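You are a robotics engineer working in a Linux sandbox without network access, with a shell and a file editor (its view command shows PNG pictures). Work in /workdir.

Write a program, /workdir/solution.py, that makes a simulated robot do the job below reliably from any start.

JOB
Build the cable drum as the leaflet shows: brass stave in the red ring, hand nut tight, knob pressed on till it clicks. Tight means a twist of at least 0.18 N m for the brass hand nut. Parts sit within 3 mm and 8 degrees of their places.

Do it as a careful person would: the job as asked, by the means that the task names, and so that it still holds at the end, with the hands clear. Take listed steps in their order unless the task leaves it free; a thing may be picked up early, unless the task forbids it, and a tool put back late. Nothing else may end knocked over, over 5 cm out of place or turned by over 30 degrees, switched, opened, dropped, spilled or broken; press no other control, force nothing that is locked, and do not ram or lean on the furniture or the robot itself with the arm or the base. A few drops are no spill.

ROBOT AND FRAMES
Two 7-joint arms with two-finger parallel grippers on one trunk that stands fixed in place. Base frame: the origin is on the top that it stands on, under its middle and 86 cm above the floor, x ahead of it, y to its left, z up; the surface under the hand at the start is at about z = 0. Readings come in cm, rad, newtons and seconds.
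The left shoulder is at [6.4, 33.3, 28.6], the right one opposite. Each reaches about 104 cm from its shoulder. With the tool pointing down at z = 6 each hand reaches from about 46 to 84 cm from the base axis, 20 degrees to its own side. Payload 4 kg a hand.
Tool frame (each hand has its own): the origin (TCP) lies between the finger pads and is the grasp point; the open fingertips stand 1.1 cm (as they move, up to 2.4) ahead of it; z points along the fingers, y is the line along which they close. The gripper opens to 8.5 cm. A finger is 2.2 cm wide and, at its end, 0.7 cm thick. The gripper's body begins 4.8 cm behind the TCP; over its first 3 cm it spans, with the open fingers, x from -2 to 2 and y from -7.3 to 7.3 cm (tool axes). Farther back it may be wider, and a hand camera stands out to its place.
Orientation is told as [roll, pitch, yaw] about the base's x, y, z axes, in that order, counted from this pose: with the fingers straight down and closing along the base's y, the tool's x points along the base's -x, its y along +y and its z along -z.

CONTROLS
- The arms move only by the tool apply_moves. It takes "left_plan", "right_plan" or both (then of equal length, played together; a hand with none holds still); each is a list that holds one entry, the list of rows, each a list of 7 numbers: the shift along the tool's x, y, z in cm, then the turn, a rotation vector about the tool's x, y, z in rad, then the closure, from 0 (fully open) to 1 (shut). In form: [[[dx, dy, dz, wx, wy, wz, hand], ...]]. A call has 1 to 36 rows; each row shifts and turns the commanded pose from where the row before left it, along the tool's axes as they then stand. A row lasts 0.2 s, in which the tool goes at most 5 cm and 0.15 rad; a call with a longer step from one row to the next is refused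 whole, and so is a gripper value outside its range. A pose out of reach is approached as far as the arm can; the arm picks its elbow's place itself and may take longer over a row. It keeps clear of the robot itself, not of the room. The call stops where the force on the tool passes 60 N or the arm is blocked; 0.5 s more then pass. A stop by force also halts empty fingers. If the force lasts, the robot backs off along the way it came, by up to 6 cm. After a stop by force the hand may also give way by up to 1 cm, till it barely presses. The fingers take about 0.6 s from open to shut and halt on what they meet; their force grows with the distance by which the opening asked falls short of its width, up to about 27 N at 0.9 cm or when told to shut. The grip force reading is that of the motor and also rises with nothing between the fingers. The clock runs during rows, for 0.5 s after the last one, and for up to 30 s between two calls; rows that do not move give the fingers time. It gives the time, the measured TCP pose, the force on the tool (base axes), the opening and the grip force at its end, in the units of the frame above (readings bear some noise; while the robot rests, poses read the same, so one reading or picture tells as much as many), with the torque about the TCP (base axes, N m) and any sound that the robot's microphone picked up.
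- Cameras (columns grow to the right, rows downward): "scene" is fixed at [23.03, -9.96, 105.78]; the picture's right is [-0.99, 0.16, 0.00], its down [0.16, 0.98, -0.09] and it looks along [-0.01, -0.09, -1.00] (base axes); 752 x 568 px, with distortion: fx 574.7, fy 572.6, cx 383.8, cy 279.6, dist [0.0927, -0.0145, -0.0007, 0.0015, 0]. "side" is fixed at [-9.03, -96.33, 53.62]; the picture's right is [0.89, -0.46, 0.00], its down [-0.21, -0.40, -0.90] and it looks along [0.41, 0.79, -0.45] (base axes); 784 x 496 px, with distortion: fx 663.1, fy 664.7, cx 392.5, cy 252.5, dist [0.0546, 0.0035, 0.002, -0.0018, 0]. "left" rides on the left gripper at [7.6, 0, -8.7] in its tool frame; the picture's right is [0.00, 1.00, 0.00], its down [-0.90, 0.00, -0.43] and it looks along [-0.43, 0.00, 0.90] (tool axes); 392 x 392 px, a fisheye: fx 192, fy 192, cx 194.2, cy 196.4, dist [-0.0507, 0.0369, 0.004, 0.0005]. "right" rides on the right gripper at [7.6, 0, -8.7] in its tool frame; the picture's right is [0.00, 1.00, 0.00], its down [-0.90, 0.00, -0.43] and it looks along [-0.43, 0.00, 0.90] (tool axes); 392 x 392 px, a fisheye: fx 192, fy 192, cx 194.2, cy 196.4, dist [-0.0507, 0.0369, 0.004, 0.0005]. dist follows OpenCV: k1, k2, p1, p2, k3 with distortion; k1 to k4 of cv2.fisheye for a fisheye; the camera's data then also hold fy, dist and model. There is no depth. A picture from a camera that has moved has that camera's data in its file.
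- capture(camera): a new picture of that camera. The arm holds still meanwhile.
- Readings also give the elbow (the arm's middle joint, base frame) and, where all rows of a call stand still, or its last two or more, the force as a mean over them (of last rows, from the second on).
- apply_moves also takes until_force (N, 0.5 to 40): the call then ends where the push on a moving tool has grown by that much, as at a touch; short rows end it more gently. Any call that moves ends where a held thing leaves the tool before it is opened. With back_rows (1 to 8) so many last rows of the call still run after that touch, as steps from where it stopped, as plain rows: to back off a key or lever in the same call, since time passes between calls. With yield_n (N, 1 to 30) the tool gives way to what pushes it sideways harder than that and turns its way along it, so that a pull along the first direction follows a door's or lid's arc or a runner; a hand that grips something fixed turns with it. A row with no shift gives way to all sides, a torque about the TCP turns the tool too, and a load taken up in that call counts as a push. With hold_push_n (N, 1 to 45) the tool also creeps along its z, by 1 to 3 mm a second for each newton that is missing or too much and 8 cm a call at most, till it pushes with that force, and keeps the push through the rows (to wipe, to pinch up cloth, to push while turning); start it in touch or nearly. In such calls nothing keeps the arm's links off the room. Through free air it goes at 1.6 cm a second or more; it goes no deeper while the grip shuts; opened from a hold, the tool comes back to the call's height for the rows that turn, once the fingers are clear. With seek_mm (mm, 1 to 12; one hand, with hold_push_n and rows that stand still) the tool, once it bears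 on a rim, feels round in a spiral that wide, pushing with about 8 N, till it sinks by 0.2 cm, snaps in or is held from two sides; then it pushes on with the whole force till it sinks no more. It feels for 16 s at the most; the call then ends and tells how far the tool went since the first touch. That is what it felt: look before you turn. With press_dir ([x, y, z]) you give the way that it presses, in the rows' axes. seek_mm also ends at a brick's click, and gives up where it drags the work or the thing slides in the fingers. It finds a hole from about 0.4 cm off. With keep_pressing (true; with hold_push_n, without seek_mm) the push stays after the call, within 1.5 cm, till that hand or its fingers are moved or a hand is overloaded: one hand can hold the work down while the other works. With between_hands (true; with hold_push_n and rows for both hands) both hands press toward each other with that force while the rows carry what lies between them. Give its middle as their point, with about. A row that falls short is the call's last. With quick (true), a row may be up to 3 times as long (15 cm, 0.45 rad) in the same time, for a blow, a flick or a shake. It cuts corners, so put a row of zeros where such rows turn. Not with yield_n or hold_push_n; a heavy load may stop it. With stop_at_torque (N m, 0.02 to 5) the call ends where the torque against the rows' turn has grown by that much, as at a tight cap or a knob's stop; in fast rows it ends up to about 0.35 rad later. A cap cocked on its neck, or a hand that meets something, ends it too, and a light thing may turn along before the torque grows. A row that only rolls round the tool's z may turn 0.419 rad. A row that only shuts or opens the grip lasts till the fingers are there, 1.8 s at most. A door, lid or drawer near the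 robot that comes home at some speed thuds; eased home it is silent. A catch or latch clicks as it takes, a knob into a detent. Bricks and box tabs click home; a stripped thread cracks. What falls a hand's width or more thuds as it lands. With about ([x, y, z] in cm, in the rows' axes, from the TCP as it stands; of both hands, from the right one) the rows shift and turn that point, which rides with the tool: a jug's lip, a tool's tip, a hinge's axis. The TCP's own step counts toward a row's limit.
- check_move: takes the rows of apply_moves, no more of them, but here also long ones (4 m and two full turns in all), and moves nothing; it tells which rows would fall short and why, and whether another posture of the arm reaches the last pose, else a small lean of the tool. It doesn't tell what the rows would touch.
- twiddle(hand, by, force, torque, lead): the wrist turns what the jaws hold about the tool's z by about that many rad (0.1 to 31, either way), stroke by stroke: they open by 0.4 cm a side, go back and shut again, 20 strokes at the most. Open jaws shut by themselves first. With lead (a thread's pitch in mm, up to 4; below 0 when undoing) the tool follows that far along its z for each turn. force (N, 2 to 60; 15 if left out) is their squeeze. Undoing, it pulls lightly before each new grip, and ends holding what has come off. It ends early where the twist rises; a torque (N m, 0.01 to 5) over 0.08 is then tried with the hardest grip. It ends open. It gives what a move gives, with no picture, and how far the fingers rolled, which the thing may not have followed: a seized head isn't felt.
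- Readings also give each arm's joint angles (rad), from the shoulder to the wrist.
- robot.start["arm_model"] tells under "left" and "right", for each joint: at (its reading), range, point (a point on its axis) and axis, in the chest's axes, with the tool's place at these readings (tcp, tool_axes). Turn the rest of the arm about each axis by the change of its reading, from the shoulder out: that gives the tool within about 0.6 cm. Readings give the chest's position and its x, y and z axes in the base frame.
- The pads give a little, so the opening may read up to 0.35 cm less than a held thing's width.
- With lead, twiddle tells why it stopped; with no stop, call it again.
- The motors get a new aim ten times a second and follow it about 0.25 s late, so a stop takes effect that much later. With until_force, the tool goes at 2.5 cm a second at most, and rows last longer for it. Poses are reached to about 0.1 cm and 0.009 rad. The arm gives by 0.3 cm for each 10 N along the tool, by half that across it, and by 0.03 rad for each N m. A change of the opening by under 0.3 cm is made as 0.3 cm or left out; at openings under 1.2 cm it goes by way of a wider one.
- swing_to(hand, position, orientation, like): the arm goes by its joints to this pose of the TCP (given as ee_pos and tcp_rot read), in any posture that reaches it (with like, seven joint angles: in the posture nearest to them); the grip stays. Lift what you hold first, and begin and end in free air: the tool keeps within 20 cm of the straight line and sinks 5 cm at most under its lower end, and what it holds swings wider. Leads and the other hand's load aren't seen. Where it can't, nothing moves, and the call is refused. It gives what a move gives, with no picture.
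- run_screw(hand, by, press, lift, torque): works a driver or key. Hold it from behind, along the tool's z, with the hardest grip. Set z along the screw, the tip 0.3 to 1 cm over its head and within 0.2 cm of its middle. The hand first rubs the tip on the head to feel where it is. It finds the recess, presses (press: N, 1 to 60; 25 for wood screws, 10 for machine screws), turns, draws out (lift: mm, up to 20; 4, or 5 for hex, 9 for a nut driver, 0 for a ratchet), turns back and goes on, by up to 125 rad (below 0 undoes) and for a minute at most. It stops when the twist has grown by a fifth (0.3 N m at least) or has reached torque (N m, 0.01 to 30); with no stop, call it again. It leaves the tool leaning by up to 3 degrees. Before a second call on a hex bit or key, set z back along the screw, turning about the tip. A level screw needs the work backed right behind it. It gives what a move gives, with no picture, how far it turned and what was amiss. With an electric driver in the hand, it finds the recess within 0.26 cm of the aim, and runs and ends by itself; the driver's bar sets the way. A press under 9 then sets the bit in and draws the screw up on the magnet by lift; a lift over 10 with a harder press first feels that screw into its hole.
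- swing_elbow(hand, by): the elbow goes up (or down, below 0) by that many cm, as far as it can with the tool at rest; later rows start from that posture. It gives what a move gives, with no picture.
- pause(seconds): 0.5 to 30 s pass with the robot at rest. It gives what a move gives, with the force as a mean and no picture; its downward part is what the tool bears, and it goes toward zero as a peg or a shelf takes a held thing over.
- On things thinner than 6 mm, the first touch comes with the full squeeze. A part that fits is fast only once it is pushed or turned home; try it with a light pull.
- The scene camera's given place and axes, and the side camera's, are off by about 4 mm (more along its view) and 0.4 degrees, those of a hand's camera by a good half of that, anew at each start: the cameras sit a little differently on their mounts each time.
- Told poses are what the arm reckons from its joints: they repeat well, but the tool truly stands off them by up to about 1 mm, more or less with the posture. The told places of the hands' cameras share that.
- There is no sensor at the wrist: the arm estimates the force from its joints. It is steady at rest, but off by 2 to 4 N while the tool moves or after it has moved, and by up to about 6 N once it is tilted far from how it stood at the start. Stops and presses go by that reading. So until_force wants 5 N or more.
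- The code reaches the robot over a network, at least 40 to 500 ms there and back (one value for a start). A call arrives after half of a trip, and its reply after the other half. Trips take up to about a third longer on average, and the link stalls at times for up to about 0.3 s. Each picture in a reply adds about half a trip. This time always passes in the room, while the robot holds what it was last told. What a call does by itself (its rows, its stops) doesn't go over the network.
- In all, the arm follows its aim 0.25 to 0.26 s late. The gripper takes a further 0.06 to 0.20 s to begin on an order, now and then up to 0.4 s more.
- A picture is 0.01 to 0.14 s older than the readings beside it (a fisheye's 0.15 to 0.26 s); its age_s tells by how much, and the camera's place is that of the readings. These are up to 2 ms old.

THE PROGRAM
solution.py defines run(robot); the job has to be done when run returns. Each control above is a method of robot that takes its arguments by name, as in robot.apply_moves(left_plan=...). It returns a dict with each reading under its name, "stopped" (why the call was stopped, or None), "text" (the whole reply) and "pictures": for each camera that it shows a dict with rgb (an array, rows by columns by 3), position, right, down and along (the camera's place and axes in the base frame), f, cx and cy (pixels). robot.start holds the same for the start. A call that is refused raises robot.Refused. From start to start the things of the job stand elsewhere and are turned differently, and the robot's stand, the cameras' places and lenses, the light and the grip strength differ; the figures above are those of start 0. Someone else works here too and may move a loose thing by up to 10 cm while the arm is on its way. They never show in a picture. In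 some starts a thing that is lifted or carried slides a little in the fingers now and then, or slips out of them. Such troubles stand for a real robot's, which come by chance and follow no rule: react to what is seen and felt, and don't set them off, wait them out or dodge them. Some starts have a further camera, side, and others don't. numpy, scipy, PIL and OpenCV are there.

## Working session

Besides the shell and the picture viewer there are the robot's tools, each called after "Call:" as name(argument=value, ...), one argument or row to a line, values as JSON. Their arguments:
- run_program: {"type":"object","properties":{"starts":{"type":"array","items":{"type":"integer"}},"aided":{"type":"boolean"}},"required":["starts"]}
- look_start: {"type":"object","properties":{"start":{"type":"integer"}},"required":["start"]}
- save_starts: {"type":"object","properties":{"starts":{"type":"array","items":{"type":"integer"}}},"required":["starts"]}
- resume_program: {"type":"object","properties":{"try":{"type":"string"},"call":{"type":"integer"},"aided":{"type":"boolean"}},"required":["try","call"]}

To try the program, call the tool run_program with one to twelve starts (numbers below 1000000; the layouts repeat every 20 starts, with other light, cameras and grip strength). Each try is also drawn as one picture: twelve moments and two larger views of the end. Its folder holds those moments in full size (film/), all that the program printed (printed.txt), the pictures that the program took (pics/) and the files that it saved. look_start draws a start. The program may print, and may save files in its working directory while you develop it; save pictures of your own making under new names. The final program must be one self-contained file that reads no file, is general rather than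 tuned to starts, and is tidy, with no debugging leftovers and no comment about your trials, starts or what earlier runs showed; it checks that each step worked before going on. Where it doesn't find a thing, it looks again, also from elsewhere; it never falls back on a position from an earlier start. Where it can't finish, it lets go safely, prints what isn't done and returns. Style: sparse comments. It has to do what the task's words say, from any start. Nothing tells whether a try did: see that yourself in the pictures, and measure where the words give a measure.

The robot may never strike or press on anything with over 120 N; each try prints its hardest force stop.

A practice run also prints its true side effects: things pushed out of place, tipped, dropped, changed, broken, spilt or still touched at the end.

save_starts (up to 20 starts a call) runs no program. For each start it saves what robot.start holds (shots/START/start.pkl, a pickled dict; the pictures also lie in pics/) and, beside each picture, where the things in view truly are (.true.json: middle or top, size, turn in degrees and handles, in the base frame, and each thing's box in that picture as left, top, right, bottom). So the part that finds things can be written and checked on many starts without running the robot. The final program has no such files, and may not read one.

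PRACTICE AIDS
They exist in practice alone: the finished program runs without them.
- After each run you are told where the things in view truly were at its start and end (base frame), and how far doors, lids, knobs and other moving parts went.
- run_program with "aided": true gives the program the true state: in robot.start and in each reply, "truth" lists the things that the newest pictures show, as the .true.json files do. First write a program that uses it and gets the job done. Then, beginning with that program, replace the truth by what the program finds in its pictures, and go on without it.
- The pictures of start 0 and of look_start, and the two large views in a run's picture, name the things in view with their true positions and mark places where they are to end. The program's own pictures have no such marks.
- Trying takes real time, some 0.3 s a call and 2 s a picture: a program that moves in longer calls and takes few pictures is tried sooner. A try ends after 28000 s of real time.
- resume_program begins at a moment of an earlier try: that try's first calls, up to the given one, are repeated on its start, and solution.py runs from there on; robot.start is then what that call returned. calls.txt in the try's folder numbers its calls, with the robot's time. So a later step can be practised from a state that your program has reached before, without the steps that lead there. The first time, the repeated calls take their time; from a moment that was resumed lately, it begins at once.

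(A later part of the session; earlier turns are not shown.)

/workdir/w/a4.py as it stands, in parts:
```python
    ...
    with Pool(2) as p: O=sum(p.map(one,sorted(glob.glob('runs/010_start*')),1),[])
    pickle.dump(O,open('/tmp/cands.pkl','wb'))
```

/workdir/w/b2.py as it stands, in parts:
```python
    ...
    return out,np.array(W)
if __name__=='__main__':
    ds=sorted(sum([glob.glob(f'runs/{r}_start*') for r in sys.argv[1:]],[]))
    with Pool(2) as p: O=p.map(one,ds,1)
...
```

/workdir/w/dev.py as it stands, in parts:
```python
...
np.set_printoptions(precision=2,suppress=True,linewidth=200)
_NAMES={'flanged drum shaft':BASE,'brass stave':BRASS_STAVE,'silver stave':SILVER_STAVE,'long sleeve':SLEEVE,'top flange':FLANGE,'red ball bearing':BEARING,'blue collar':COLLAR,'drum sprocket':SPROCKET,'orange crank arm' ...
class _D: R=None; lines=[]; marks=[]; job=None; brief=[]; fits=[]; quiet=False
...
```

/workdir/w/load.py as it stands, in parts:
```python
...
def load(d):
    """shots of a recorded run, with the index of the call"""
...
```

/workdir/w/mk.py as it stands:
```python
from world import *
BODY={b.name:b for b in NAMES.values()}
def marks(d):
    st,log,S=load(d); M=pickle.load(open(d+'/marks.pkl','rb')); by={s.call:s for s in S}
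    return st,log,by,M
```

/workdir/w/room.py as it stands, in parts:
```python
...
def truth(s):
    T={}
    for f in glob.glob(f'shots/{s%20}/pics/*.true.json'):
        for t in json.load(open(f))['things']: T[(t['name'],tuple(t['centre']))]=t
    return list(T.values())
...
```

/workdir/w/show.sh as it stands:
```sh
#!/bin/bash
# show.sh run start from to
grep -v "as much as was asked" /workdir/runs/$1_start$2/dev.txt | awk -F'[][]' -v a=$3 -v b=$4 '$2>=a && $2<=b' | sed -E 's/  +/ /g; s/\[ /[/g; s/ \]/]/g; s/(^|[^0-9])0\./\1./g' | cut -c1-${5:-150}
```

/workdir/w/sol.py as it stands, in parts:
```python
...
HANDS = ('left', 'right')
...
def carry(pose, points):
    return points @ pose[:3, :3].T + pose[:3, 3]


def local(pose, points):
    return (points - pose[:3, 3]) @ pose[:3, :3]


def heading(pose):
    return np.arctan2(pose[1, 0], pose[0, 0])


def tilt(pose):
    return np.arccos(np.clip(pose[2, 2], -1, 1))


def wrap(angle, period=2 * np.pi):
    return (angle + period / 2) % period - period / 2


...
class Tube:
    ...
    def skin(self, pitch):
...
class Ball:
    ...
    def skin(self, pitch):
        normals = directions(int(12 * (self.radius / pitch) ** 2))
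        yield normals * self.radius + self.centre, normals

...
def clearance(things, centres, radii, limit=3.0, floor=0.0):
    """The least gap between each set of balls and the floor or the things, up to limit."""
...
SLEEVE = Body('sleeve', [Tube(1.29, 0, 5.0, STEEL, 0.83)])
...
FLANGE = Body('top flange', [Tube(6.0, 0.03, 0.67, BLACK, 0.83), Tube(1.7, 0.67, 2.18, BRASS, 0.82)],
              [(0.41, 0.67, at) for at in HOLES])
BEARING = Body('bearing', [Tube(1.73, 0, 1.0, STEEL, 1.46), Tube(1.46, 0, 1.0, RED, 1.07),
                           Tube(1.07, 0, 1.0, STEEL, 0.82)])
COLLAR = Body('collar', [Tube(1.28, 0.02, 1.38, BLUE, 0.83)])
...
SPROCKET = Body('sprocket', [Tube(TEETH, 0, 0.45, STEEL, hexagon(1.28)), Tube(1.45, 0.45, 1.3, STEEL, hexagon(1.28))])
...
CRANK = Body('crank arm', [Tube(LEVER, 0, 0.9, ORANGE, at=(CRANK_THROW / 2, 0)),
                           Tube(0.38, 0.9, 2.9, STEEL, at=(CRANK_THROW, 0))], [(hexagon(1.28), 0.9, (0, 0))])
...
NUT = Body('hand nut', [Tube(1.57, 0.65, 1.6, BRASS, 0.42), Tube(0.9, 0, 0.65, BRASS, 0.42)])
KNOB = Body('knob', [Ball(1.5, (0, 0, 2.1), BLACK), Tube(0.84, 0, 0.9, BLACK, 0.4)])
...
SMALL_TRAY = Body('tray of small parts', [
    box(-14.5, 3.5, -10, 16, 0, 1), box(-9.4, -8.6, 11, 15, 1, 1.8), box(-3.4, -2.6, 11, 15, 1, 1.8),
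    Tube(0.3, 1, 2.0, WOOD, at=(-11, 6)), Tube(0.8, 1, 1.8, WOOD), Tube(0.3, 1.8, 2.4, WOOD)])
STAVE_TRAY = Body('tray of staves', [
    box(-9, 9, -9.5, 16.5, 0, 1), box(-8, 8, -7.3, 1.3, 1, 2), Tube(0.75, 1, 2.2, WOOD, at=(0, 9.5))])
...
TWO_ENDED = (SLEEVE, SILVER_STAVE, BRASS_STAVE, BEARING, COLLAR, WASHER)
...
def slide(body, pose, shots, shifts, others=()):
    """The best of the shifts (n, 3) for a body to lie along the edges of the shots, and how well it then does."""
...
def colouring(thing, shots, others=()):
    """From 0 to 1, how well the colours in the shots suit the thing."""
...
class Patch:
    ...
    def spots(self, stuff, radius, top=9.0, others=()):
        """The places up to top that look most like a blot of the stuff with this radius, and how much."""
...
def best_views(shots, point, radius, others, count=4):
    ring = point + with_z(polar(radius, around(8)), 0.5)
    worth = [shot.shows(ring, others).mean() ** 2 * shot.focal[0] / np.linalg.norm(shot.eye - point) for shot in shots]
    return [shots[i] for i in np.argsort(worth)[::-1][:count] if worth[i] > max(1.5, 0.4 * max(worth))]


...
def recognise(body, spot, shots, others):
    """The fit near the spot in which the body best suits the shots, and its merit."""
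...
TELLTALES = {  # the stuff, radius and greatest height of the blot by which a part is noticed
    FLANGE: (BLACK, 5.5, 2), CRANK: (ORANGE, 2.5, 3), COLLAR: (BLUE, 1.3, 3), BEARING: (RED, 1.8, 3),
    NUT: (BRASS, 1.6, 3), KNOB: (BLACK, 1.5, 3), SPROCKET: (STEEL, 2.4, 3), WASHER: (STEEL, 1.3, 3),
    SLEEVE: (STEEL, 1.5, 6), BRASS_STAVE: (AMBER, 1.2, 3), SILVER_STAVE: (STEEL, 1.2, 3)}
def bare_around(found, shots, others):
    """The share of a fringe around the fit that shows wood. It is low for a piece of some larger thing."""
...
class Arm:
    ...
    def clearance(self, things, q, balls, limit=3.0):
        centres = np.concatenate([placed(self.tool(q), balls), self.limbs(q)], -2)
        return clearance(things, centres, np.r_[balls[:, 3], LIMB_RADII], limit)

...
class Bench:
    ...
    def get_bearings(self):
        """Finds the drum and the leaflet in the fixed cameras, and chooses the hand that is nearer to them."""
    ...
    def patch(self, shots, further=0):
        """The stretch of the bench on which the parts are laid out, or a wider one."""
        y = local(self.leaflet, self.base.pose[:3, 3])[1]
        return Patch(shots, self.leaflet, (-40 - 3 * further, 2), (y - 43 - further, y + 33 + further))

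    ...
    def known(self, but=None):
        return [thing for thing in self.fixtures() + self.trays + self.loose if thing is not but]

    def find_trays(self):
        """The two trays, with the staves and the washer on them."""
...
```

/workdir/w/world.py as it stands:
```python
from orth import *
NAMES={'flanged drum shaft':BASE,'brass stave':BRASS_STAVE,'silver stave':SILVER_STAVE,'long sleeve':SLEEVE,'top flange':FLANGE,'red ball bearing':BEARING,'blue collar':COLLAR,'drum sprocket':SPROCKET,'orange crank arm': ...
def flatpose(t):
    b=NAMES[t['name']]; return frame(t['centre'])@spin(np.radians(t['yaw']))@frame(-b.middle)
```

```bash
cd /workdir && cat > w/b7.py <<'E'
# candidates of the stock-taking on recorded surveys, with their features
from mk import *
import sol
from multiprocessing import Pool
class R:
    Refused=Exception
    def __init__(s,st): s.start=st
class Off(Job):
    def park(s,h): pass
    def survey(s): s.shots=s.rec
def offline(d):
    st,log,S=load(d); j=Off(R(st)); S=[x for x in S if x.cam in HANDS][:9]; j.rec=S; j.get_bearings(); j.hand=j.hands[HANDS.index(S[0].cam)]; j.hand.mount=S[0].mount
    T={}
    for o in [st]+[l[2] for l in log[:S[-1].call+1]]:
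        for t in (o.get('truth') or []) if not isinstance(o,str) else []: T[t['name']]=t
    return j,T,st,log
def feats(f,shots,others):
    masked=[t for t in others if t.body not in (SMALL_TRAY,STAVE_TRAY)]; pts=carry(f.pose,f.body.skin[0])
    return dict(sup=f.support,lines=max(slide(f.body,f.pose,shots,np.zeros((1,3)),others)[1],0),col=colouring(f,shots,others),gap=float(clearance(others,pts,np.zeros(len(pts)))),n=f.count,bare=bare_around(f,shots,masked),views=len(shots))
def one(d):
    out=[]
    try:
        j,T,st,log=offline(d); b0=j.base.middle; patch=j.find_trays()
    except Exception as e: print(d,'FAIL',repr(e)); return out
    if 'flanged drum shaft' not in T: T={t['name']:t for t in truth(int(d.split('start')[1]))}
    print(d[5:],'base',(b0-T['flanged drum shaft']['centre']).round(1),(j.base.middle-T['flanged drum shaft']['centre']).round(2),'leaf',local(j.leaflet,j.base.middle)[:2].round(),'%.0f'%np.degrees(heading(j.leaflet)),flush=True) if 'v' in sys.argv else 0
    for body in (FLANGE,CRANK,COLLAR,BEARING,NUT,SPROCKET,KNOB,SLEEVE):
        t=[t for n,t in T.items() if NAMES.get(n) is body]
        if not t: continue
        t=t[0]; others=j.known(); masked=[x for x in others if x.body not in (SMALL_TRAY,STAVE_TRAY)]
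        sp,sc=patch.spots(*TELLTALES[body],masked); C=[]
        for k,(p,c) in enumerate(zip(sp[:7],sc)):
            sh=best_views(patch.shots,p,TELLTALES[body][1],others)
            if not sh or c/max(sc[0],.02)<.25: continue
            f,w=recognise(body,p,sh,others); e=np.linalg.norm(f.middle-t['centre']); tl=np.degrees(tilt(f.pose)); tt=t['tilt']
            if body in TWO_ENDED: tl,tt=min(tl,180-tl),min(tt,180-tt)
            C.append((f,w,e)); out.append(dict(d=d,name=body.name,k=k,sc=c,share=c/max(sc[0],.02),w=w,e=e,tl=tl,tt=tt,at=f.middle,**feats(f,sh,others)))
        good=[c for c in C if c[2]<1]
        if good: j.loose.append(max(good,key=lambda c:c[1])[0])
        else: print(d,body.name,'no true candidate',t['centre'],t['tilt'],flush=True)
    return out
if __name__=='__main__':
    ds=sorted(sum([glob.glob(f'runs/{r}_start*') for r in sys.argv[1:]],[]))
    with Pool(2) as p: O=sum(p.map(one,ds,1),[])
    pickle.dump(O,open('/tmp/cands.pkl','wb'))
E
export OMP_NUM_THREADS=1; time python3 w/b7.py 010 012 v
```

```text
010_start0 base [-0.3 -0.2 -0.1] [ 0.05  0.04 -0.05] leaf [-17.  23.] 0
010_start1 base [-0.  -0.1 -0.1] [ 0.04  0.05 -0.05] leaf [-25.  28.] -47
010_start10 base [-0.1 -0.1 -0.1] [-0.01 -0.03 -0.05] leaf [-29.  22.] -47
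010_start11 base [-0.4 -0.3 -0.1] [ 0.03  0.02 -0.05] leaf [-17.  20.] -0
010_start2 base [ 0.2 -0.7 -0.1] [-0.1  -0.04 -0.05] leaf [-26.  25.] -41
010_start3 base [ 0.1 -0.1 -0. ] [ 0.02 -0.03 -0.05] leaf [-18.  24.] -46
010_start4 base [ 0.  -0.1 -0.1] [-0.   -0.04 -0.05] leaf [-25.  25.] -46
010_start5 base [-0.2  0.2 -0.1] [ 0.04  0.02 -0.05] leaf [-15.  23.] -46
010_start6 base [-0.6 -0.  -0. ] [-0.05  0.03 -0.05] leaf [-21.  24.] -45
010_start7 base [-0.1  0.3 -0. ] [-0.02  0.03 -0.05] leaf [-18.  28.] 3
010_start8 base [ 0.2 -0.1 -0.1] [ 0.05 -0.01 -0.05] leaf [-26.  26.] -40
010_start9 base [ 7.1 -5.8 -0. ] [-0.02  0.02 -0.05] leaf [-34.  25.] -43
012_start0 base [-0.3 -0.2 -0.1] [ 0.06  0.04 -0.05] leaf [-17.  23.] 0
012_start10 base [-0.1 -0.1 -0.1] [-0.01 -0.04 -0.05] leaf [-29.  22.] -47
012_start12 base [-0.1  0.  -0. ] [ 0.06 -0.01 -0.05] leaf [-19.  21.] -45
012_start13 base [ 0.2 -0.6 -0.1] [ 0.02  0.04 -0.05] leaf [-25.  24.] -48
012_start14 base [ 0.1  0.  -0.1] [ 0.06 -0.04 -0.05] leaf [-20.  23.] -44
012_start15 base [-0.5  0.2 -0. ] [-0.11  0.03 -0.05] leaf [-26.  25.] -47
012_start16 base [-0.2 -0.5 -0. ] [ 0.05  0.01 -0.05] leaf [-18.  26.] -44
012_start17 base [-0.3 -0.3 -0.1] [-0.05 -0.02 -0.05] leaf [-21.  26.] -43
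012_start18 base [ 0.  -0.6 -0. ] [-0.01 -0.01 -0.05] leaf [-25.  25.] -46
012_start19 base [-0.2 -0.4 -0. ] [ 0.01  0.   -0.05] leaf [-20.  26.] -46
012_start3 base [ 0.1 -0.1 -0. ] [ 0.03 -0.02 -0.05] leaf [-18.  24.] -46
012_start7 base [-0.1  0.3 -0. ] [-0.01  0.03 -0.05] leaf [-18.  28.] 3
real	5m44.158s
user	9m39.883s
sys	0m7.135s
```

```bash
cd /workdir && cat > w/b8.py <<'E'
from mk import *
O=pickle.load(open('/tmp/cands.pkl','rb'))
F=eval('lambda o:'+(sys.argv[1] if len(sys.argv)>1 else "o['w']*o['share']**.3*o['bare']**1.5"))
def line(o): return f"{o['d'][6:8]}_{o['d'][14:]} {F(o):.2f} w{o['w']:.2f} s{o['sup']:.2f} l{o['lines']:.2f} c{o['col']:.2f} b{o['bare']:.2f} sh{o['share']:.2f} sc{o['sc']:.2f} n{o['n']}"
for nm in sorted({o['name'] for o in O}):
    A=[o for o in O if o['name']==nm]; T=[max([o for o in A if o['d']==d and o['e']<1],key=F,default=None) for d in {o['d'] for o in A}]; T=sorted([t for t in T if t],key=F)
    N=sorted([o for o in A if o['e']>2.5],key=F,reverse=True)
    print(nm,'true',len(T),'med %.2f'%np.median([F(t) for t in T]),'tilt errs',[(t['d'][14:],round(t['tl']),t['tt']) for t in T if abs(t['tl']-t['tt'])>6])
    for o in T[:2]: print('   T',line(o))
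    for o in N[:2]: print('   F',line(o))
E
python3 w/b8.py
```

```text
bearing true 24 med 0.31 tilt errs [('3', 38, 28)]
   T 12_15 0.22 w0.28 s0.51 l0.45 c0.45 b0.85 sh1.00 sc0.05 n997
   T 12_17 0.23 w0.31 s0.58 l0.53 c0.31 b0.82 sh1.00 sc0.08 n1019
   F 12_7 0.08 w0.15 s0.33 l0.38 c0.23 b0.80 sh0.30 sc0.01 n865
   F 10_7 0.07 w0.13 s0.39 l0.27 c0.22 b0.80 sh0.31 sc0.01 n781
collar true 24 med 0.43 tilt errs []
   T 12_7 0.31 w0.41 s0.70 l0.70 c0.44 b0.84 sh1.00 sc0.18 n252
   T 12_15 0.32 w0.41 s0.68 l0.66 c0.37 b0.84 sh1.00 sc0.17 n307
   F 10_3 0.05 w0.10 s0.37 l0.36 c0.08 b0.83 sh0.30 sc0.05 n374
   F 12_3 0.05 w0.10 s0.32 l0.36 c0.08 b0.83 sh0.29 sc0.05 n373
crank arm true 24 med 0.40 tilt errs []
   T 10_8 0.33 w0.47 s0.62 l0.70 c0.50 b0.80 sh1.00 sc0.22 n745
   T 12_7 0.34 w0.43 s0.65 l0.69 c0.54 b0.85 sh1.00 sc0.29 n725
hand nut true 24 med 0.39 tilt errs []
   T 12_14 0.27 w0.31 s0.50 l0.36 c0.67 b0.92 sh1.00 sc0.35 n348
   T 10_11 0.28 w0.40 s0.73 l0.57 c0.49 b0.80 sh1.00 sc0.21 n359
   F 12_18 0.05 w0.08 s0.27 l0.25 c0.16 b0.91 sh0.38 sc0.12 n292
   F 10_8 0.04 w0.09 s0.32 l0.28 c0.11 b0.72 sh0.42 sc0.14 n401
knob true 24 med 0.32 tilt errs [('10', 39, 0), ('10', 27, 0), ('18', 23, 0), ('11', 24, 0)]
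   T 10_10 0.26 w0.35 s0.57 l0.61 c0.46 b0.82 sh1.00 sc0.24 n167
   T 12_7 0.27 w0.38 s0.58 l0.49 c0.51 b0.79 sh1.00 sc0.24 n249
   F 12_13 0.11 w0.18 s0.43 l0.32 c0.22 b0.85 sh0.53 sc0.13 n234
   F 12_19 0.07 w0.13 s0.39 l0.27 c0.20 b0.84 sh0.43 sc0.13 n265
sleeve true 24 med 0.39 tilt errs []
   T 10_1 0.28 w0.36 s0.45 l0.40 c0.72 b0.85 sh1.00 sc0.33 n437
   T 12_7 0.31 w0.42 s0.62 l0.46 c0.61 b0.81 sh1.00 sc0.32 n384
   F 10_6 0.14 w0.21 s0.75 l0.59 c0.50 b0.88 sh0.54 sc0.10 n70
   F 12_13 0.13 w0.22 s0.39 l0.25 c0.49 b0.79 sh0.58 sc0.19 n399
sprocket true 24 med 0.34 tilt errs []
   T 12_14 0.29 w0.32 s0.49 l0.41 c0.50 b0.94 sh1.00 sc0.25 n1004
   T 10_2 0.30 w0.43 s0.58 l0.55 c0.58 b0.78 sh1.00 sc0.29 n990
   F 12_12 0.14 w0.19 s0.34 l0.34 c0.60 b0.84 sh0.76 sc0.23 n765
   F 10_3 0.12 w0.15 s0.32 l0.24 c0.38 b0.86 sh1.00 sc0.26 n847
top flange true 24 med 0.43 tilt errs []
   T 10_1 0.33 w0.50 s0.59 l0.64 c0.66 b0.75 sh1.00 sc0.26 n861
   T 10_9 0.35 w0.53 s0.76 l0.72 c0.66 b0.76 sh1.00 sc0.26 n1129
   F 10_7 0.03 w0.06 s0.25 l0.18 c0.10 b0.82 sh0.36 sc0.10 n581
   F 12_7 0.03 w0.06 s0.24 l0.18 c0.10 b0.82 sh0.36 sc0.10 n577
```

```bash
cd /workdir && w/show.sh 012 18 466 522 260; echo; grep -h MOVED runs/012_start{19,12}/dev.txt | cut -c1-170 | head -20
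```

```text
[467] drum d [-.01 -.03] .0 sup .41 | err [.02 .07 -.05] tilt .0/0 dyaw -.1
[469] twiddle time: 863.7 left_ee_pos: [34.88, 28.23, 15.68] left_tcp_rot: [.005, -.002, -1.222] left_wrist_force: [-2.3, 4.2, 2.4] left_mean force: [-2.38, 4.09, 2.23] left_torque: [-.59, -.42, -.06] left_fin z 15.68
[475] drum d [-. -.01] .0 sup .49 | err [.02 .06 -.05] tilt .0/0 dyaw -.1
[477] stopped the twist at the wrist rose to the torque asked for
[477] twiddle time: 918.3 left_ee_pos: [34.88, 28.23, 15.88] left_tcp_rot: [.0, -.002, .339] left_wrist_force: [-2.7, 2.4, .9] left_mean force: [-2.88, 2.71, .86] left_torque: [-.29, -.47, -.17] left_finger z 15.88
[480] push 12 None q7 3.06 z 16.11 F [2.7 4.1 2.3] T [-.34 -.52 .01] gap 3.15
[481] push 12 None q7 3.07 z 16.11 F [5.5 5.6 8.9] T [-.38 -.4 -.01] gap 3.15
[482] push 12 None q7 3.07 z 16.10 F [7.4 6. 9.4] T [-.27 -.52 -.1] gap 3.15
[483] push 12 None q7 3.07 z 16.09 F [7.9 5.4 11.6] T [-.15 -.52 -.1] gap 3.15
[484] push 12 None q7 3.07 z 16.10 F [7.7 6.6 12.] T [-.16 -.51 .03] gap 3.15
[485] push 12 None q7 3.07 z 16.09 F [7.3 8. 12.3] T [-.19 -.56 .05] gap 3.15
[486] push 12 None q7 3.06 z 16.08 F [6. 4.7 13.] T [.07 -.18 -.11] gap 3.15
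[487] push 12 None q7 3.07 z 16.08 F [8.2 5.9 13.5] T [.2 -.33 -.05] gap 3.15
[488] push 12 None q7 3.06 z 16.08 F [6.3 2.3 12.] T [.21 -.18 -.05] gap 3.15
[489] push 12 None q7 3.07 z 16.08 F [5.9 6.4 11.6] T [-.22 -.41 -.02] gap 3.15
[490] NIP .00 q7 3.06
[493] MOVED flanged drum shaft [34.0, 27.6, 7.4] -> [33.2, 28.0, 7.4] 0 tcp [33.49 27.47 16.66]
[493] MOVED brass stave [34.0, 23.4, 3.7] -> [33.3, 23.8, 3.7] 0 tcp [33.49 27.47 16.66]
[493] MOVED long sleeve [34.0, 27.6, 3.7] -> [33.2, 28.0, 3.7] 180 tcp [33.49 27.47 16.66]
[493] MOVED top flange [34.0, 27.7, 7.3] -> [33.2, 28.0, 7.3] 0 tcp [33.49 27.47 16.66]
[493] MOVED red ball bearing [34.0, 27.6, 8.9] -> [33.3, 28.0, 8.9] 0 tcp [33.49 27.47 16.66]
[493] MOVED blue collar [34.0, 27.6, 10.1] -> [33.2, 28.0, 10.1] 0 tcp [33.49 27.47 16.66]
[493] MOVED drum sprocket [34.0, 27.6, 11.5] -> [33.2, 28.0, 11.5] 0 tcp [33.49 27.47 16.66]
[493] MOVED orange crank arm [36.9, 27.6, 13.6] -> [36.1, 28.0, 13.6] 0 tcp [33.49 27.47 16.66]
[493] MOVED thick washer [33.9, 27.7, 13.2] -> [33.2, 28.0, 13.2] 0 tcp [33.49 27.47 16.66]
[493] MOVED brass hand nut [34.0, 27.6, 14.2] -> [33.2, 28.0, 14.2] 0 tcp [33.49 27.47 16.66]
[496] drum d [-1.66 -.23] -.0 sup .43 | err [.06 .03 -.05] tilt .0/0 dyaw 1.9
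[498] stopped the twist at the wrist rose to the torque asked for
[498] twiddle time: 964.6 left_ee_pos: [33.24, 27.99, 16.14] left_tcp_rot: [.0, -.004, -2.115] left_wrist_force: [-1.9, 2.0, .6] left_mean force: [-1.93, 1.99, .68] left_torque: [-.3, -.46, .07] left_finger_ z 16.14
[501] push 12 None q7 -1.19 z 16.13 F [-5.7 .2 11.7] T [.21 -.54 .14] gap 3.11
[502] push 12 None q7 -1.14 z 16.13 F [-5. 2.8 12.1] T [-.32 -.55 .04] gap 3.11
[503] push 12 None q7 -1.10 z 16.13 F [-4.4 .5 10.] T [-.12 -.23 .33] gap 3.11
[504] push 12 None q7 -1.06 z 16.12 F [-6.4 2.5 12.2] T [-.32 -.51 .17] gap 3.11
[505] push 12 None q7 -1.01 z 16.12 F [-5.5 2.5 10.7] T [-.39 -.57 .17] gap 3.11
[506] push 12 None q7 -.96 z 16.11 F [-4.5 2.4 10.9] T [-.41 -.43 .15] gap 3.07
[507] push 12 None q7 -.92 z 16.10 F [-4.6 2.2 11.3] T [-.29 -.32 .11] gap 3.07
[508] push 12 None q7 -.86 z 16.09 F [-5.1 3.1 14.5] T [-.54 -.27 .41] gap 3.07
[509] push 12 None q7 -.82 z 16.09 F [-4.8 1.9 12.4] T [-.3 -.53 .38] gap 3.07
[510] push 12 None q7 -.77 z 16.06 F [-7.8 1.8 12.3] T [-.08 -1.02 .44] gap 3.11
[511] NIP .48 q7 -.77
[516] drum d [.01 -.01] -.0 sup .46 | err [.07 .02 -.05] tilt .0/0 dyaw 1.9
[518] TOP hand nut -.03

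[297] MOVED orange crank arm [22.1, 9.2, 2.5] -> [20.7, 8.2, 2.5] 0 tcp [30.29 14.24  4.02]
[297] MOVED thick washer [19.2, 6.3, 2.0] -> [18.0, 6.1, 2.0] 0 tcp [30.29 14.24  4.02]
[266] MOVED orange crank arm [16.0, 2.7, 1.9] -> [9.9, 3.3, 1.5] 0 tcp [11.78  9.18 13.13]
```

```bash
cd /workdir && cat > w/b9.py <<'E'
from mk import *
for d in sorted(sum([glob.glob(f'runs/{r}_start*') for r in sys.argv[1:]],[])):
    st,log=pickle.load(open(d+'/rec.pkl','rb')); s=''; y0=None; on=False
    for i,(n,k,o) in enumerate(log):
        if isinstance(o,str) or n=='capture': continue
        T={t['name']:t for t in o.get('truth') or []}
        if 'brass hand nut' not in T or 'flanged drum shaft' not in T: continue
        h=k.get('hand') or ('left' if 'left_plan' in k else 'right'); nut,b=T['brass hand nut'],T['flanged drum shaft']
        if n=='twiddle': s+=f"\n  tw{'!' if o['stopped'] else ''} z{nut['centre'][2]} "; y0=nut['yaw']-b['yaw']; b0=b['yaw']; on=False
        elif y0 is not None and (k.get('keep_pressing') or on):
            s+=f" {o[h+'_torque'][2]:.2f}/{wrap(nut['yaw']-b['yaw']-y0,360):.0f}"+(f"b{b['yaw']-b0:.0f}" if b['yaw']!=b0 else ''); on=k.get('keep_pressing')
    if s: print(d[5:],s)
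E
python3 w/b9.py 012; w/show.sh 012 19 285 300; w/show.sh 012 12 238 275
```

```text
012_start0 
  tw z14.7 
  tw z14.3 
  tw! z14.2  0.13/0 0.08/0 0.04/0 0.03/0 0.10/0b1 0.10/1b1 0.15/1b1 0.09/1b1 0.15/1b1 0.10/0b1 0.17/0b1
  tw! z14.2  0.34/-1 0.30/-2 0.09/-2 0.10/-2 0.15/-5 0.22/-7 0.27/-10 0.20/-12 0.33/-14 0.34/-16 -0.01/-16
012_start10 
  tw z14.6 
  tw z14.3 
  tw! z14.2  -0.01/-2 0.05/-2 0.09/-4 0.09/-6 0.16/-8 0.25/-10 0.35/-12 -0.04/-12
012_start12 
  tw z14.6 
  tw z14.2 
  tw! z14.2  0.18/-2 0.10/-5 0.30/-8 0.42/-10 -0.01/-10
012_start13 
  tw z14.6 
  tw z14.2 
  tw! z14.2  0.01/0 0.06/0 0.16/0 0.23/0 0.44/-2 -0.06/-2
012_start14 
  tw z14.6 
  tw z14.3 
  tw! z14.2  0.09/0 0.08/-1 0.14/-1 0.09/-2 0.08/-2b-1 0.05/-2b-1 0.04/-1b-2 -0.06/-2b-2 0.17/-2b-3 0.13/-2b-3 0.07/-2b-3
  tw! z14.2  0.14/-1 0.09/-3 0.22/-6 0.21/-8 0.23/-11 0.27/-13 0.30/-15 0.41/-17 0.55/-19 0.13/-19
012_start17 
  tw z14.6 
  tw z14.2 
  tw! z14.2  0.09/-3 0.21/-5 0.07/-5 -0.10/-5 -0.07/-5 0.15/-5 0.21/-7 0.26/-9 0.33/-11 0.39/-13 0.06/-13
012_start18 
  tw z14.7 
  tw z14.4 
  tw! z14.2  0.01/0 -0.01/0 -0.10/-1 -0.10/0b-1 0.03/0b-2 0.05/0b-2 -0.11/-1b-2 -0.05/0b-3 -0.05/-1b-3 -0.02/-1b-3 -0.02/-1b-3
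  tw! z14.2  0.14/-1 0.04/-4 0.33/-7 0.17/-9 0.17/-11 0.15/-13 0.11/-16 0.41/-18 0.38/-20 0.44/-22 -0.04/-22
012_start19 
  tw z14.6 
  tw z14.2 
  tw! z14.2  -0.09/-3 -0.06/-5 -0.10/-5 -0.23/-5 -0.15/-5 0.06/-5 0.03/-7 -0.08/-7 0.13/-8 0.24/-10 0.25/-12 0.16/-14 0.17/-15 0.22/-15 -0.26/-15
012_start3 
  tw z14.6 
  tw z14.3 
  tw! z14.2  0.12/0 0.13/0 0.11/0 0.18/-1 0.13/-1 0.16/0b-1 0.18/0b-1 0.12/-1b-1 0.19/-1b-1 0.11/-1b-1 0.22/-1b-1
  tw! z14.2  0.32/-3 0.26/-6 0.29/-8 0.37/-11 0.34/-11 0.27/-12 0.17/-12 0.40/-12 0.41/-13 0.48/-16 0.15/-16
[285] drum d [.05 .05] .0 sup .55 | err [.06 .05 -.05] tilt .0/0 dyaw -.3
[285] seated collar True dz .01 merit .62; higher dz .08 merit .61 | err [.06 .06 .01] tilt .0/0
[285] TAKE sprocket [30.28 14.28 1.65] tilt 0 cost 3.2 lean 0 w 2.6/4.4 left t 571.5
[290] part d [-.03 -.01 .] merit .33 sup .51 | err [-.05 -.03 -.05] tilt .0/0 dyaw -.4
[293] part d [.05 .01 .] merit .30 sup .54 | err [-.01 -.02 -.05] tilt .0/0 dyaw -.5
[297] MOVED orange crank arm [22.1, 9.2, 2.5] -> [20.7, 8.2, 2.5] 0 tcp [30.29 14.24 4.02]
[297] MOVED thick washer [19.2, 6.3, 2.0] -> [18.0, 6.1, 2.0] 0 tcp [30.29 14.24 4.02]
[297] held gap 2.61
[238] drum d [.04 .09] .0 sup .49 | err [.03 .05 -.05] tilt .0/0 dyaw -.3
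[238] seated top flange True dz -.08 merit .69; higher dz -.05 merit .70 | err [.03 .05 -.07] tilt .2/0 dyaw -1.6
[238] TAKE bearing [10.39 9.71 1.41] tilt 35 cost 6.8 lean -45 w 3.5/5.3 left t 409.0
[242] part d [.05 .02 -.] merit .35 sup .48 | err [.15 .03 .01] tilt 34.8/35
[245] part d [-.13 -.09 -.01] merit .34 sup .44 | err [.02 -.06 -.] tilt 35.2/35
[249] stopped stopped in row 6 (left hand): the held thing left the tool; the commanded pose is now the measured o
[249] TROUBLE the hand was stopped on its way up: stopped in row 6 (left hand): the held thing left the tool; the commanded pose is now the measured o
[261] FOUND bearing [11.74 9.25 1.5] from [11.01 8.36 7.91] | err [.04 -.05 -.] tilt .0/0
[261] TAKE bearing [11.74 9.25 1.5] tilt 0 cost 4.2 lean 15 w 3.5/5.3 left t 457.9
[265] part d [-. -.01 -.] merit .41 sup .63 | err [.04 -.06 -.] tilt .0/0
[266] MOVED orange crank arm [16.0, 2.7, 1.9] -> [9.9, 3.3, 1.5] 0 tcp [11.78 9.18 13.13]
[268] part d [.04 .04 -.] merit .40 sup .59 | err [.08 -.02 -.] tilt .0/0
[272] held gap 3.48
[275] load d [.06 .02 .02] [-. . .] sup .52 | err [-.01 .03 -.02] tilt .1/0
[275] drum d [-.03 -.06] .0 sup .51 | err [.01 -.01 -.05] tilt .0/0 dyaw -.3
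```

```bash
cd /workdir && cat > w/b10.py <<'E'
from mk import *
d,a,b=sys.argv[1],int(sys.argv[2]),int(sys.argv[3]); st,log=pickle.load(open(d+'/rec.pkl','rb')); h=sys.argv[4]
for i in range(a-1,b):
    n,k,o=log[i]
    if n=='capture' or isinstance(o,str): print(i+1,n); continue
    T={t['name']:t for t in o.get('truth') or []}
    print(i+1,n,o['time'],o[h+'_ee_pos'],'F',o[h+'_wrist_force'],'gap',o[h+'_finger_gap'],o.get('heard') or '',[(T[x]['centre'],T[x]['yaw'],T[x]['tilt']) for x in T if any(w in x for w in sys.argv[5:])])
E
python3 w/b10.py runs/012_start19 292 300 left crank\ arm washer sprocket; python3 - <<'E'
import sys; sys.path.insert(0,'w')
from mk import *
st,log,by,M=marks('runs/012_start19'); c=[i for i in by if 288<i<321]; print(c)
cv2.imwrite('pics/v.png',np.hstack([by[i].rgb for i in (c[0],c[1],c[-1])])[...,::-1])
E
```

```text
292 pause 585.7 [30.27, 14.22, 7.0] F [2.0, -0.4, -0.4] gap 4.46  [([30.3, 14.3, 1.7], -139.0, 0), ([22.1, 9.2, 2.5], -169.0, 0), ([19.2, 6.3, 2.0], -135.0, 0)]
293 capture
294 apply_moves 587.9 [30.26, 14.29, 5.39] F [1.4, -0.4, 0.0] gap 4.46  [([30.3, 14.3, 1.7], -139.0, 0), ([22.1, 9.2, 2.5], -169.0, 0), ([19.2, 6.3, 2.0], -135.0, 0)]
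295 apply_moves 589.4 [30.28, 14.25, 4.02] F [0.9, -0.5, -0.5] gap 4.46  [([30.3, 14.3, 1.7], -139.0, 0), ([22.1, 9.2, 2.5], -169.0, 0), ([19.2, 6.3, 2.0], -135.0, 0)]
296 apply_moves 590.9 [30.29, 14.24, 4.02] F [0.6, -0.6, -0.3] gap 2.57  [([30.3, 14.2, 1.7], -139.0, 0), ([22.1, 9.2, 2.5], -169.0, 0), ([19.2, 6.3, 2.0], -135.0, 0)]
297 apply_moves 593.2 [30.34, 14.3, 13.63] F [0.4, -0.9, -2.2] gap 2.61  [([30.4, 14.3, 11.4], -140.0, 2), ([20.7, 8.2, 2.5], 173.0, 0), ([18.0, 6.1, 2.0], -124.0, 0)]
298 apply_moves 595.4 [35.18, 20.98, 19.79] F [1.5, 0.7, -0.8] gap 2.61  [([35.2, 21.0, 17.6], -113.0, 2), ([20.7, 8.2, 2.5], 173.0, 0), ([18.0, 6.1, 2.0], -124.0, 0)]
299 apply_moves 596.9 [37.63, 25.25, 20.76] F [2.0, 2.4, -2.1] gap 2.61  [([37.7, 25.3, 18.5], -98.0, 2), ([20.7, 8.2, 2.5], 173.0, 0), ([18.0, 6.1, 2.0], -124.0, 0)]
300 pause 598.3 [37.6, 25.22, 20.72] F [2.2, 2.6, -1.3] gap 2.61  [([37.6, 25.3, 18.5], -97.0, 2), ([20.7, 8.2, 2.5], 173.0, 0), ([18.0, 6.1, 2.0], -124.0, 0)]
[289, 292, 300, 303, 309, 313, 316, 319]
```

View /workdir/pics/v.png

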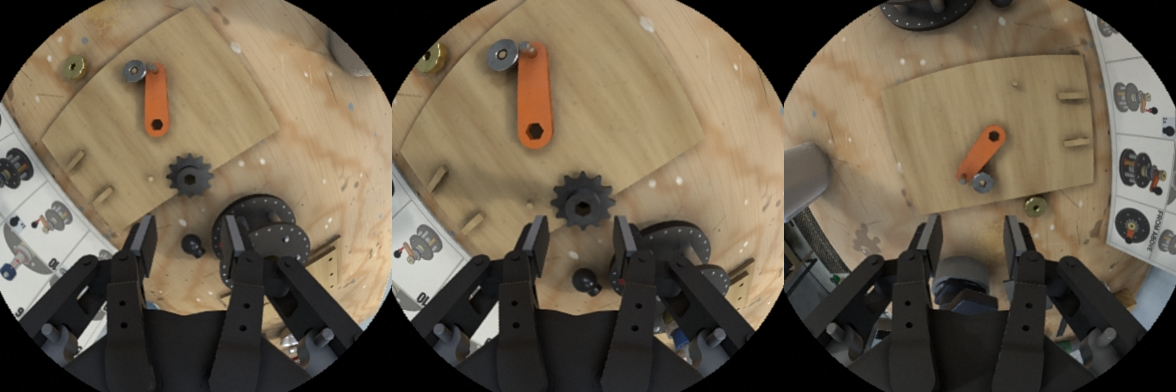

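```bash
cd /workdir && w/show.sh 012 3 240 372 | grep -v "drum d\|load d"; python3 w/b10.py runs/012_start3 249 253 left bearing
```

```text
[240] seated top flange True dz -.07 merit .68; higher dz -.06 merit .67 | err [-.08 -.03 -.07] tilt .1/0 dyaw 1.9
[240] TAKE bearing [10.6 11.72 1.25] tilt 27 cost 6.8 lean -30 w 3.5/5.3 left t 448.5
[244] part d [-.01 -.07 -.] merit .46 sup .59 | err [-. -.04 -.05] tilt 27.3/28
[247] part d [.01 -.01 -.01] merit .47 sup .59 | err [.01 -.05 -.06] tilt 28.5/28
[251] stopped stopped in row 4 (left hand): the held thing left the tool; the commanded pose is now the measured o
[251] TROUBLE the hand was stopped on its way up: stopped in row 4 (left hand): the held thing left the tool; the commanded pose is now the measured o
[311] FOUND bearing [10.05 11.42 1.19] from [34.1 45.14 .81] | err [-.05 -.08 -.01] tilt 24.3/24
[311] TAKE bearing [10.05 11.42 1.19] tilt 24 cost 5.8 lean 30 w 3.5/5.3 left t 674.9
[315] part d [-.02 .03 .] merit .58 sup .91 | err [-.07 -.05 -.] tilt 23.7/24
[318] part d [-. . .01] merit .66 sup .81 | err [-.07 -.05 .] tilt 23.1/24
[322] held gap 3.48
[330] down to [-.03 -.05 -.05] F [-1.6 .4 .1] 
[334] seated bearing True dz .10 merit .62; higher dz .13 merit .62 | err [-.02 -.05 .1] tilt .0/0
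[334] MAKE ROOM collar
[345] TAKE collar [9.04 .25 .68] tilt 0 cost 5.8 lean 30 w 2.6/4.4 right t 781.8
[350] part d [.01 -.01 .] merit .60 sup .67 | err [-.05 .04 -.02] tilt .0/0
[353] part d [.1 .05 .] merit .61 sup .76 | err [.04 .09 -.02] tilt .0/0
[357] held gap 2.55
[369] FOUND collar [35.79 7.59 .68] from [35.77 7.51 .66] | err [-.01 -.01 -.02] tilt .0/0
[371] TAKE collar [35.79 7.59 .68] tilt 0 cost 3.0 lean 15 w 2.6/4.4 left t 859.8
249 apply_moves 472.0 [10.15, 11.33, 3.26] F [0.1, 0.0, -0.9] gap 5.33  [([10.6, 11.7, 1.3], -86.0, 28)]
250 apply_moves 473.7 [10.15, 11.34, 3.28] F [0.0, 0.0, -0.8] gap 3.48  [([10.6, 11.7, 1.3], -86.0, 28)]
251 apply_moves 475.1 [8.92, 10.91, 8.2] F [0.5, 0.4, -2.3] gap 2.37  [([10.1, 11.5, 1.2], -85.0, 24)]
252 apply_moves 490.1 [14.66, 11.76, 8.56] F [-1.7, 1.3, -1.2] gap 0.0  [([10.1, 11.5, 1.2], -85.0, 24)]
253 swing_to 493.1 [35.35, 41.9, 13.87] F [-0.8, -0.4, -1.7] gap 0.0  [([10.1, 11.5, 1.2], -85.0, 24)]
```

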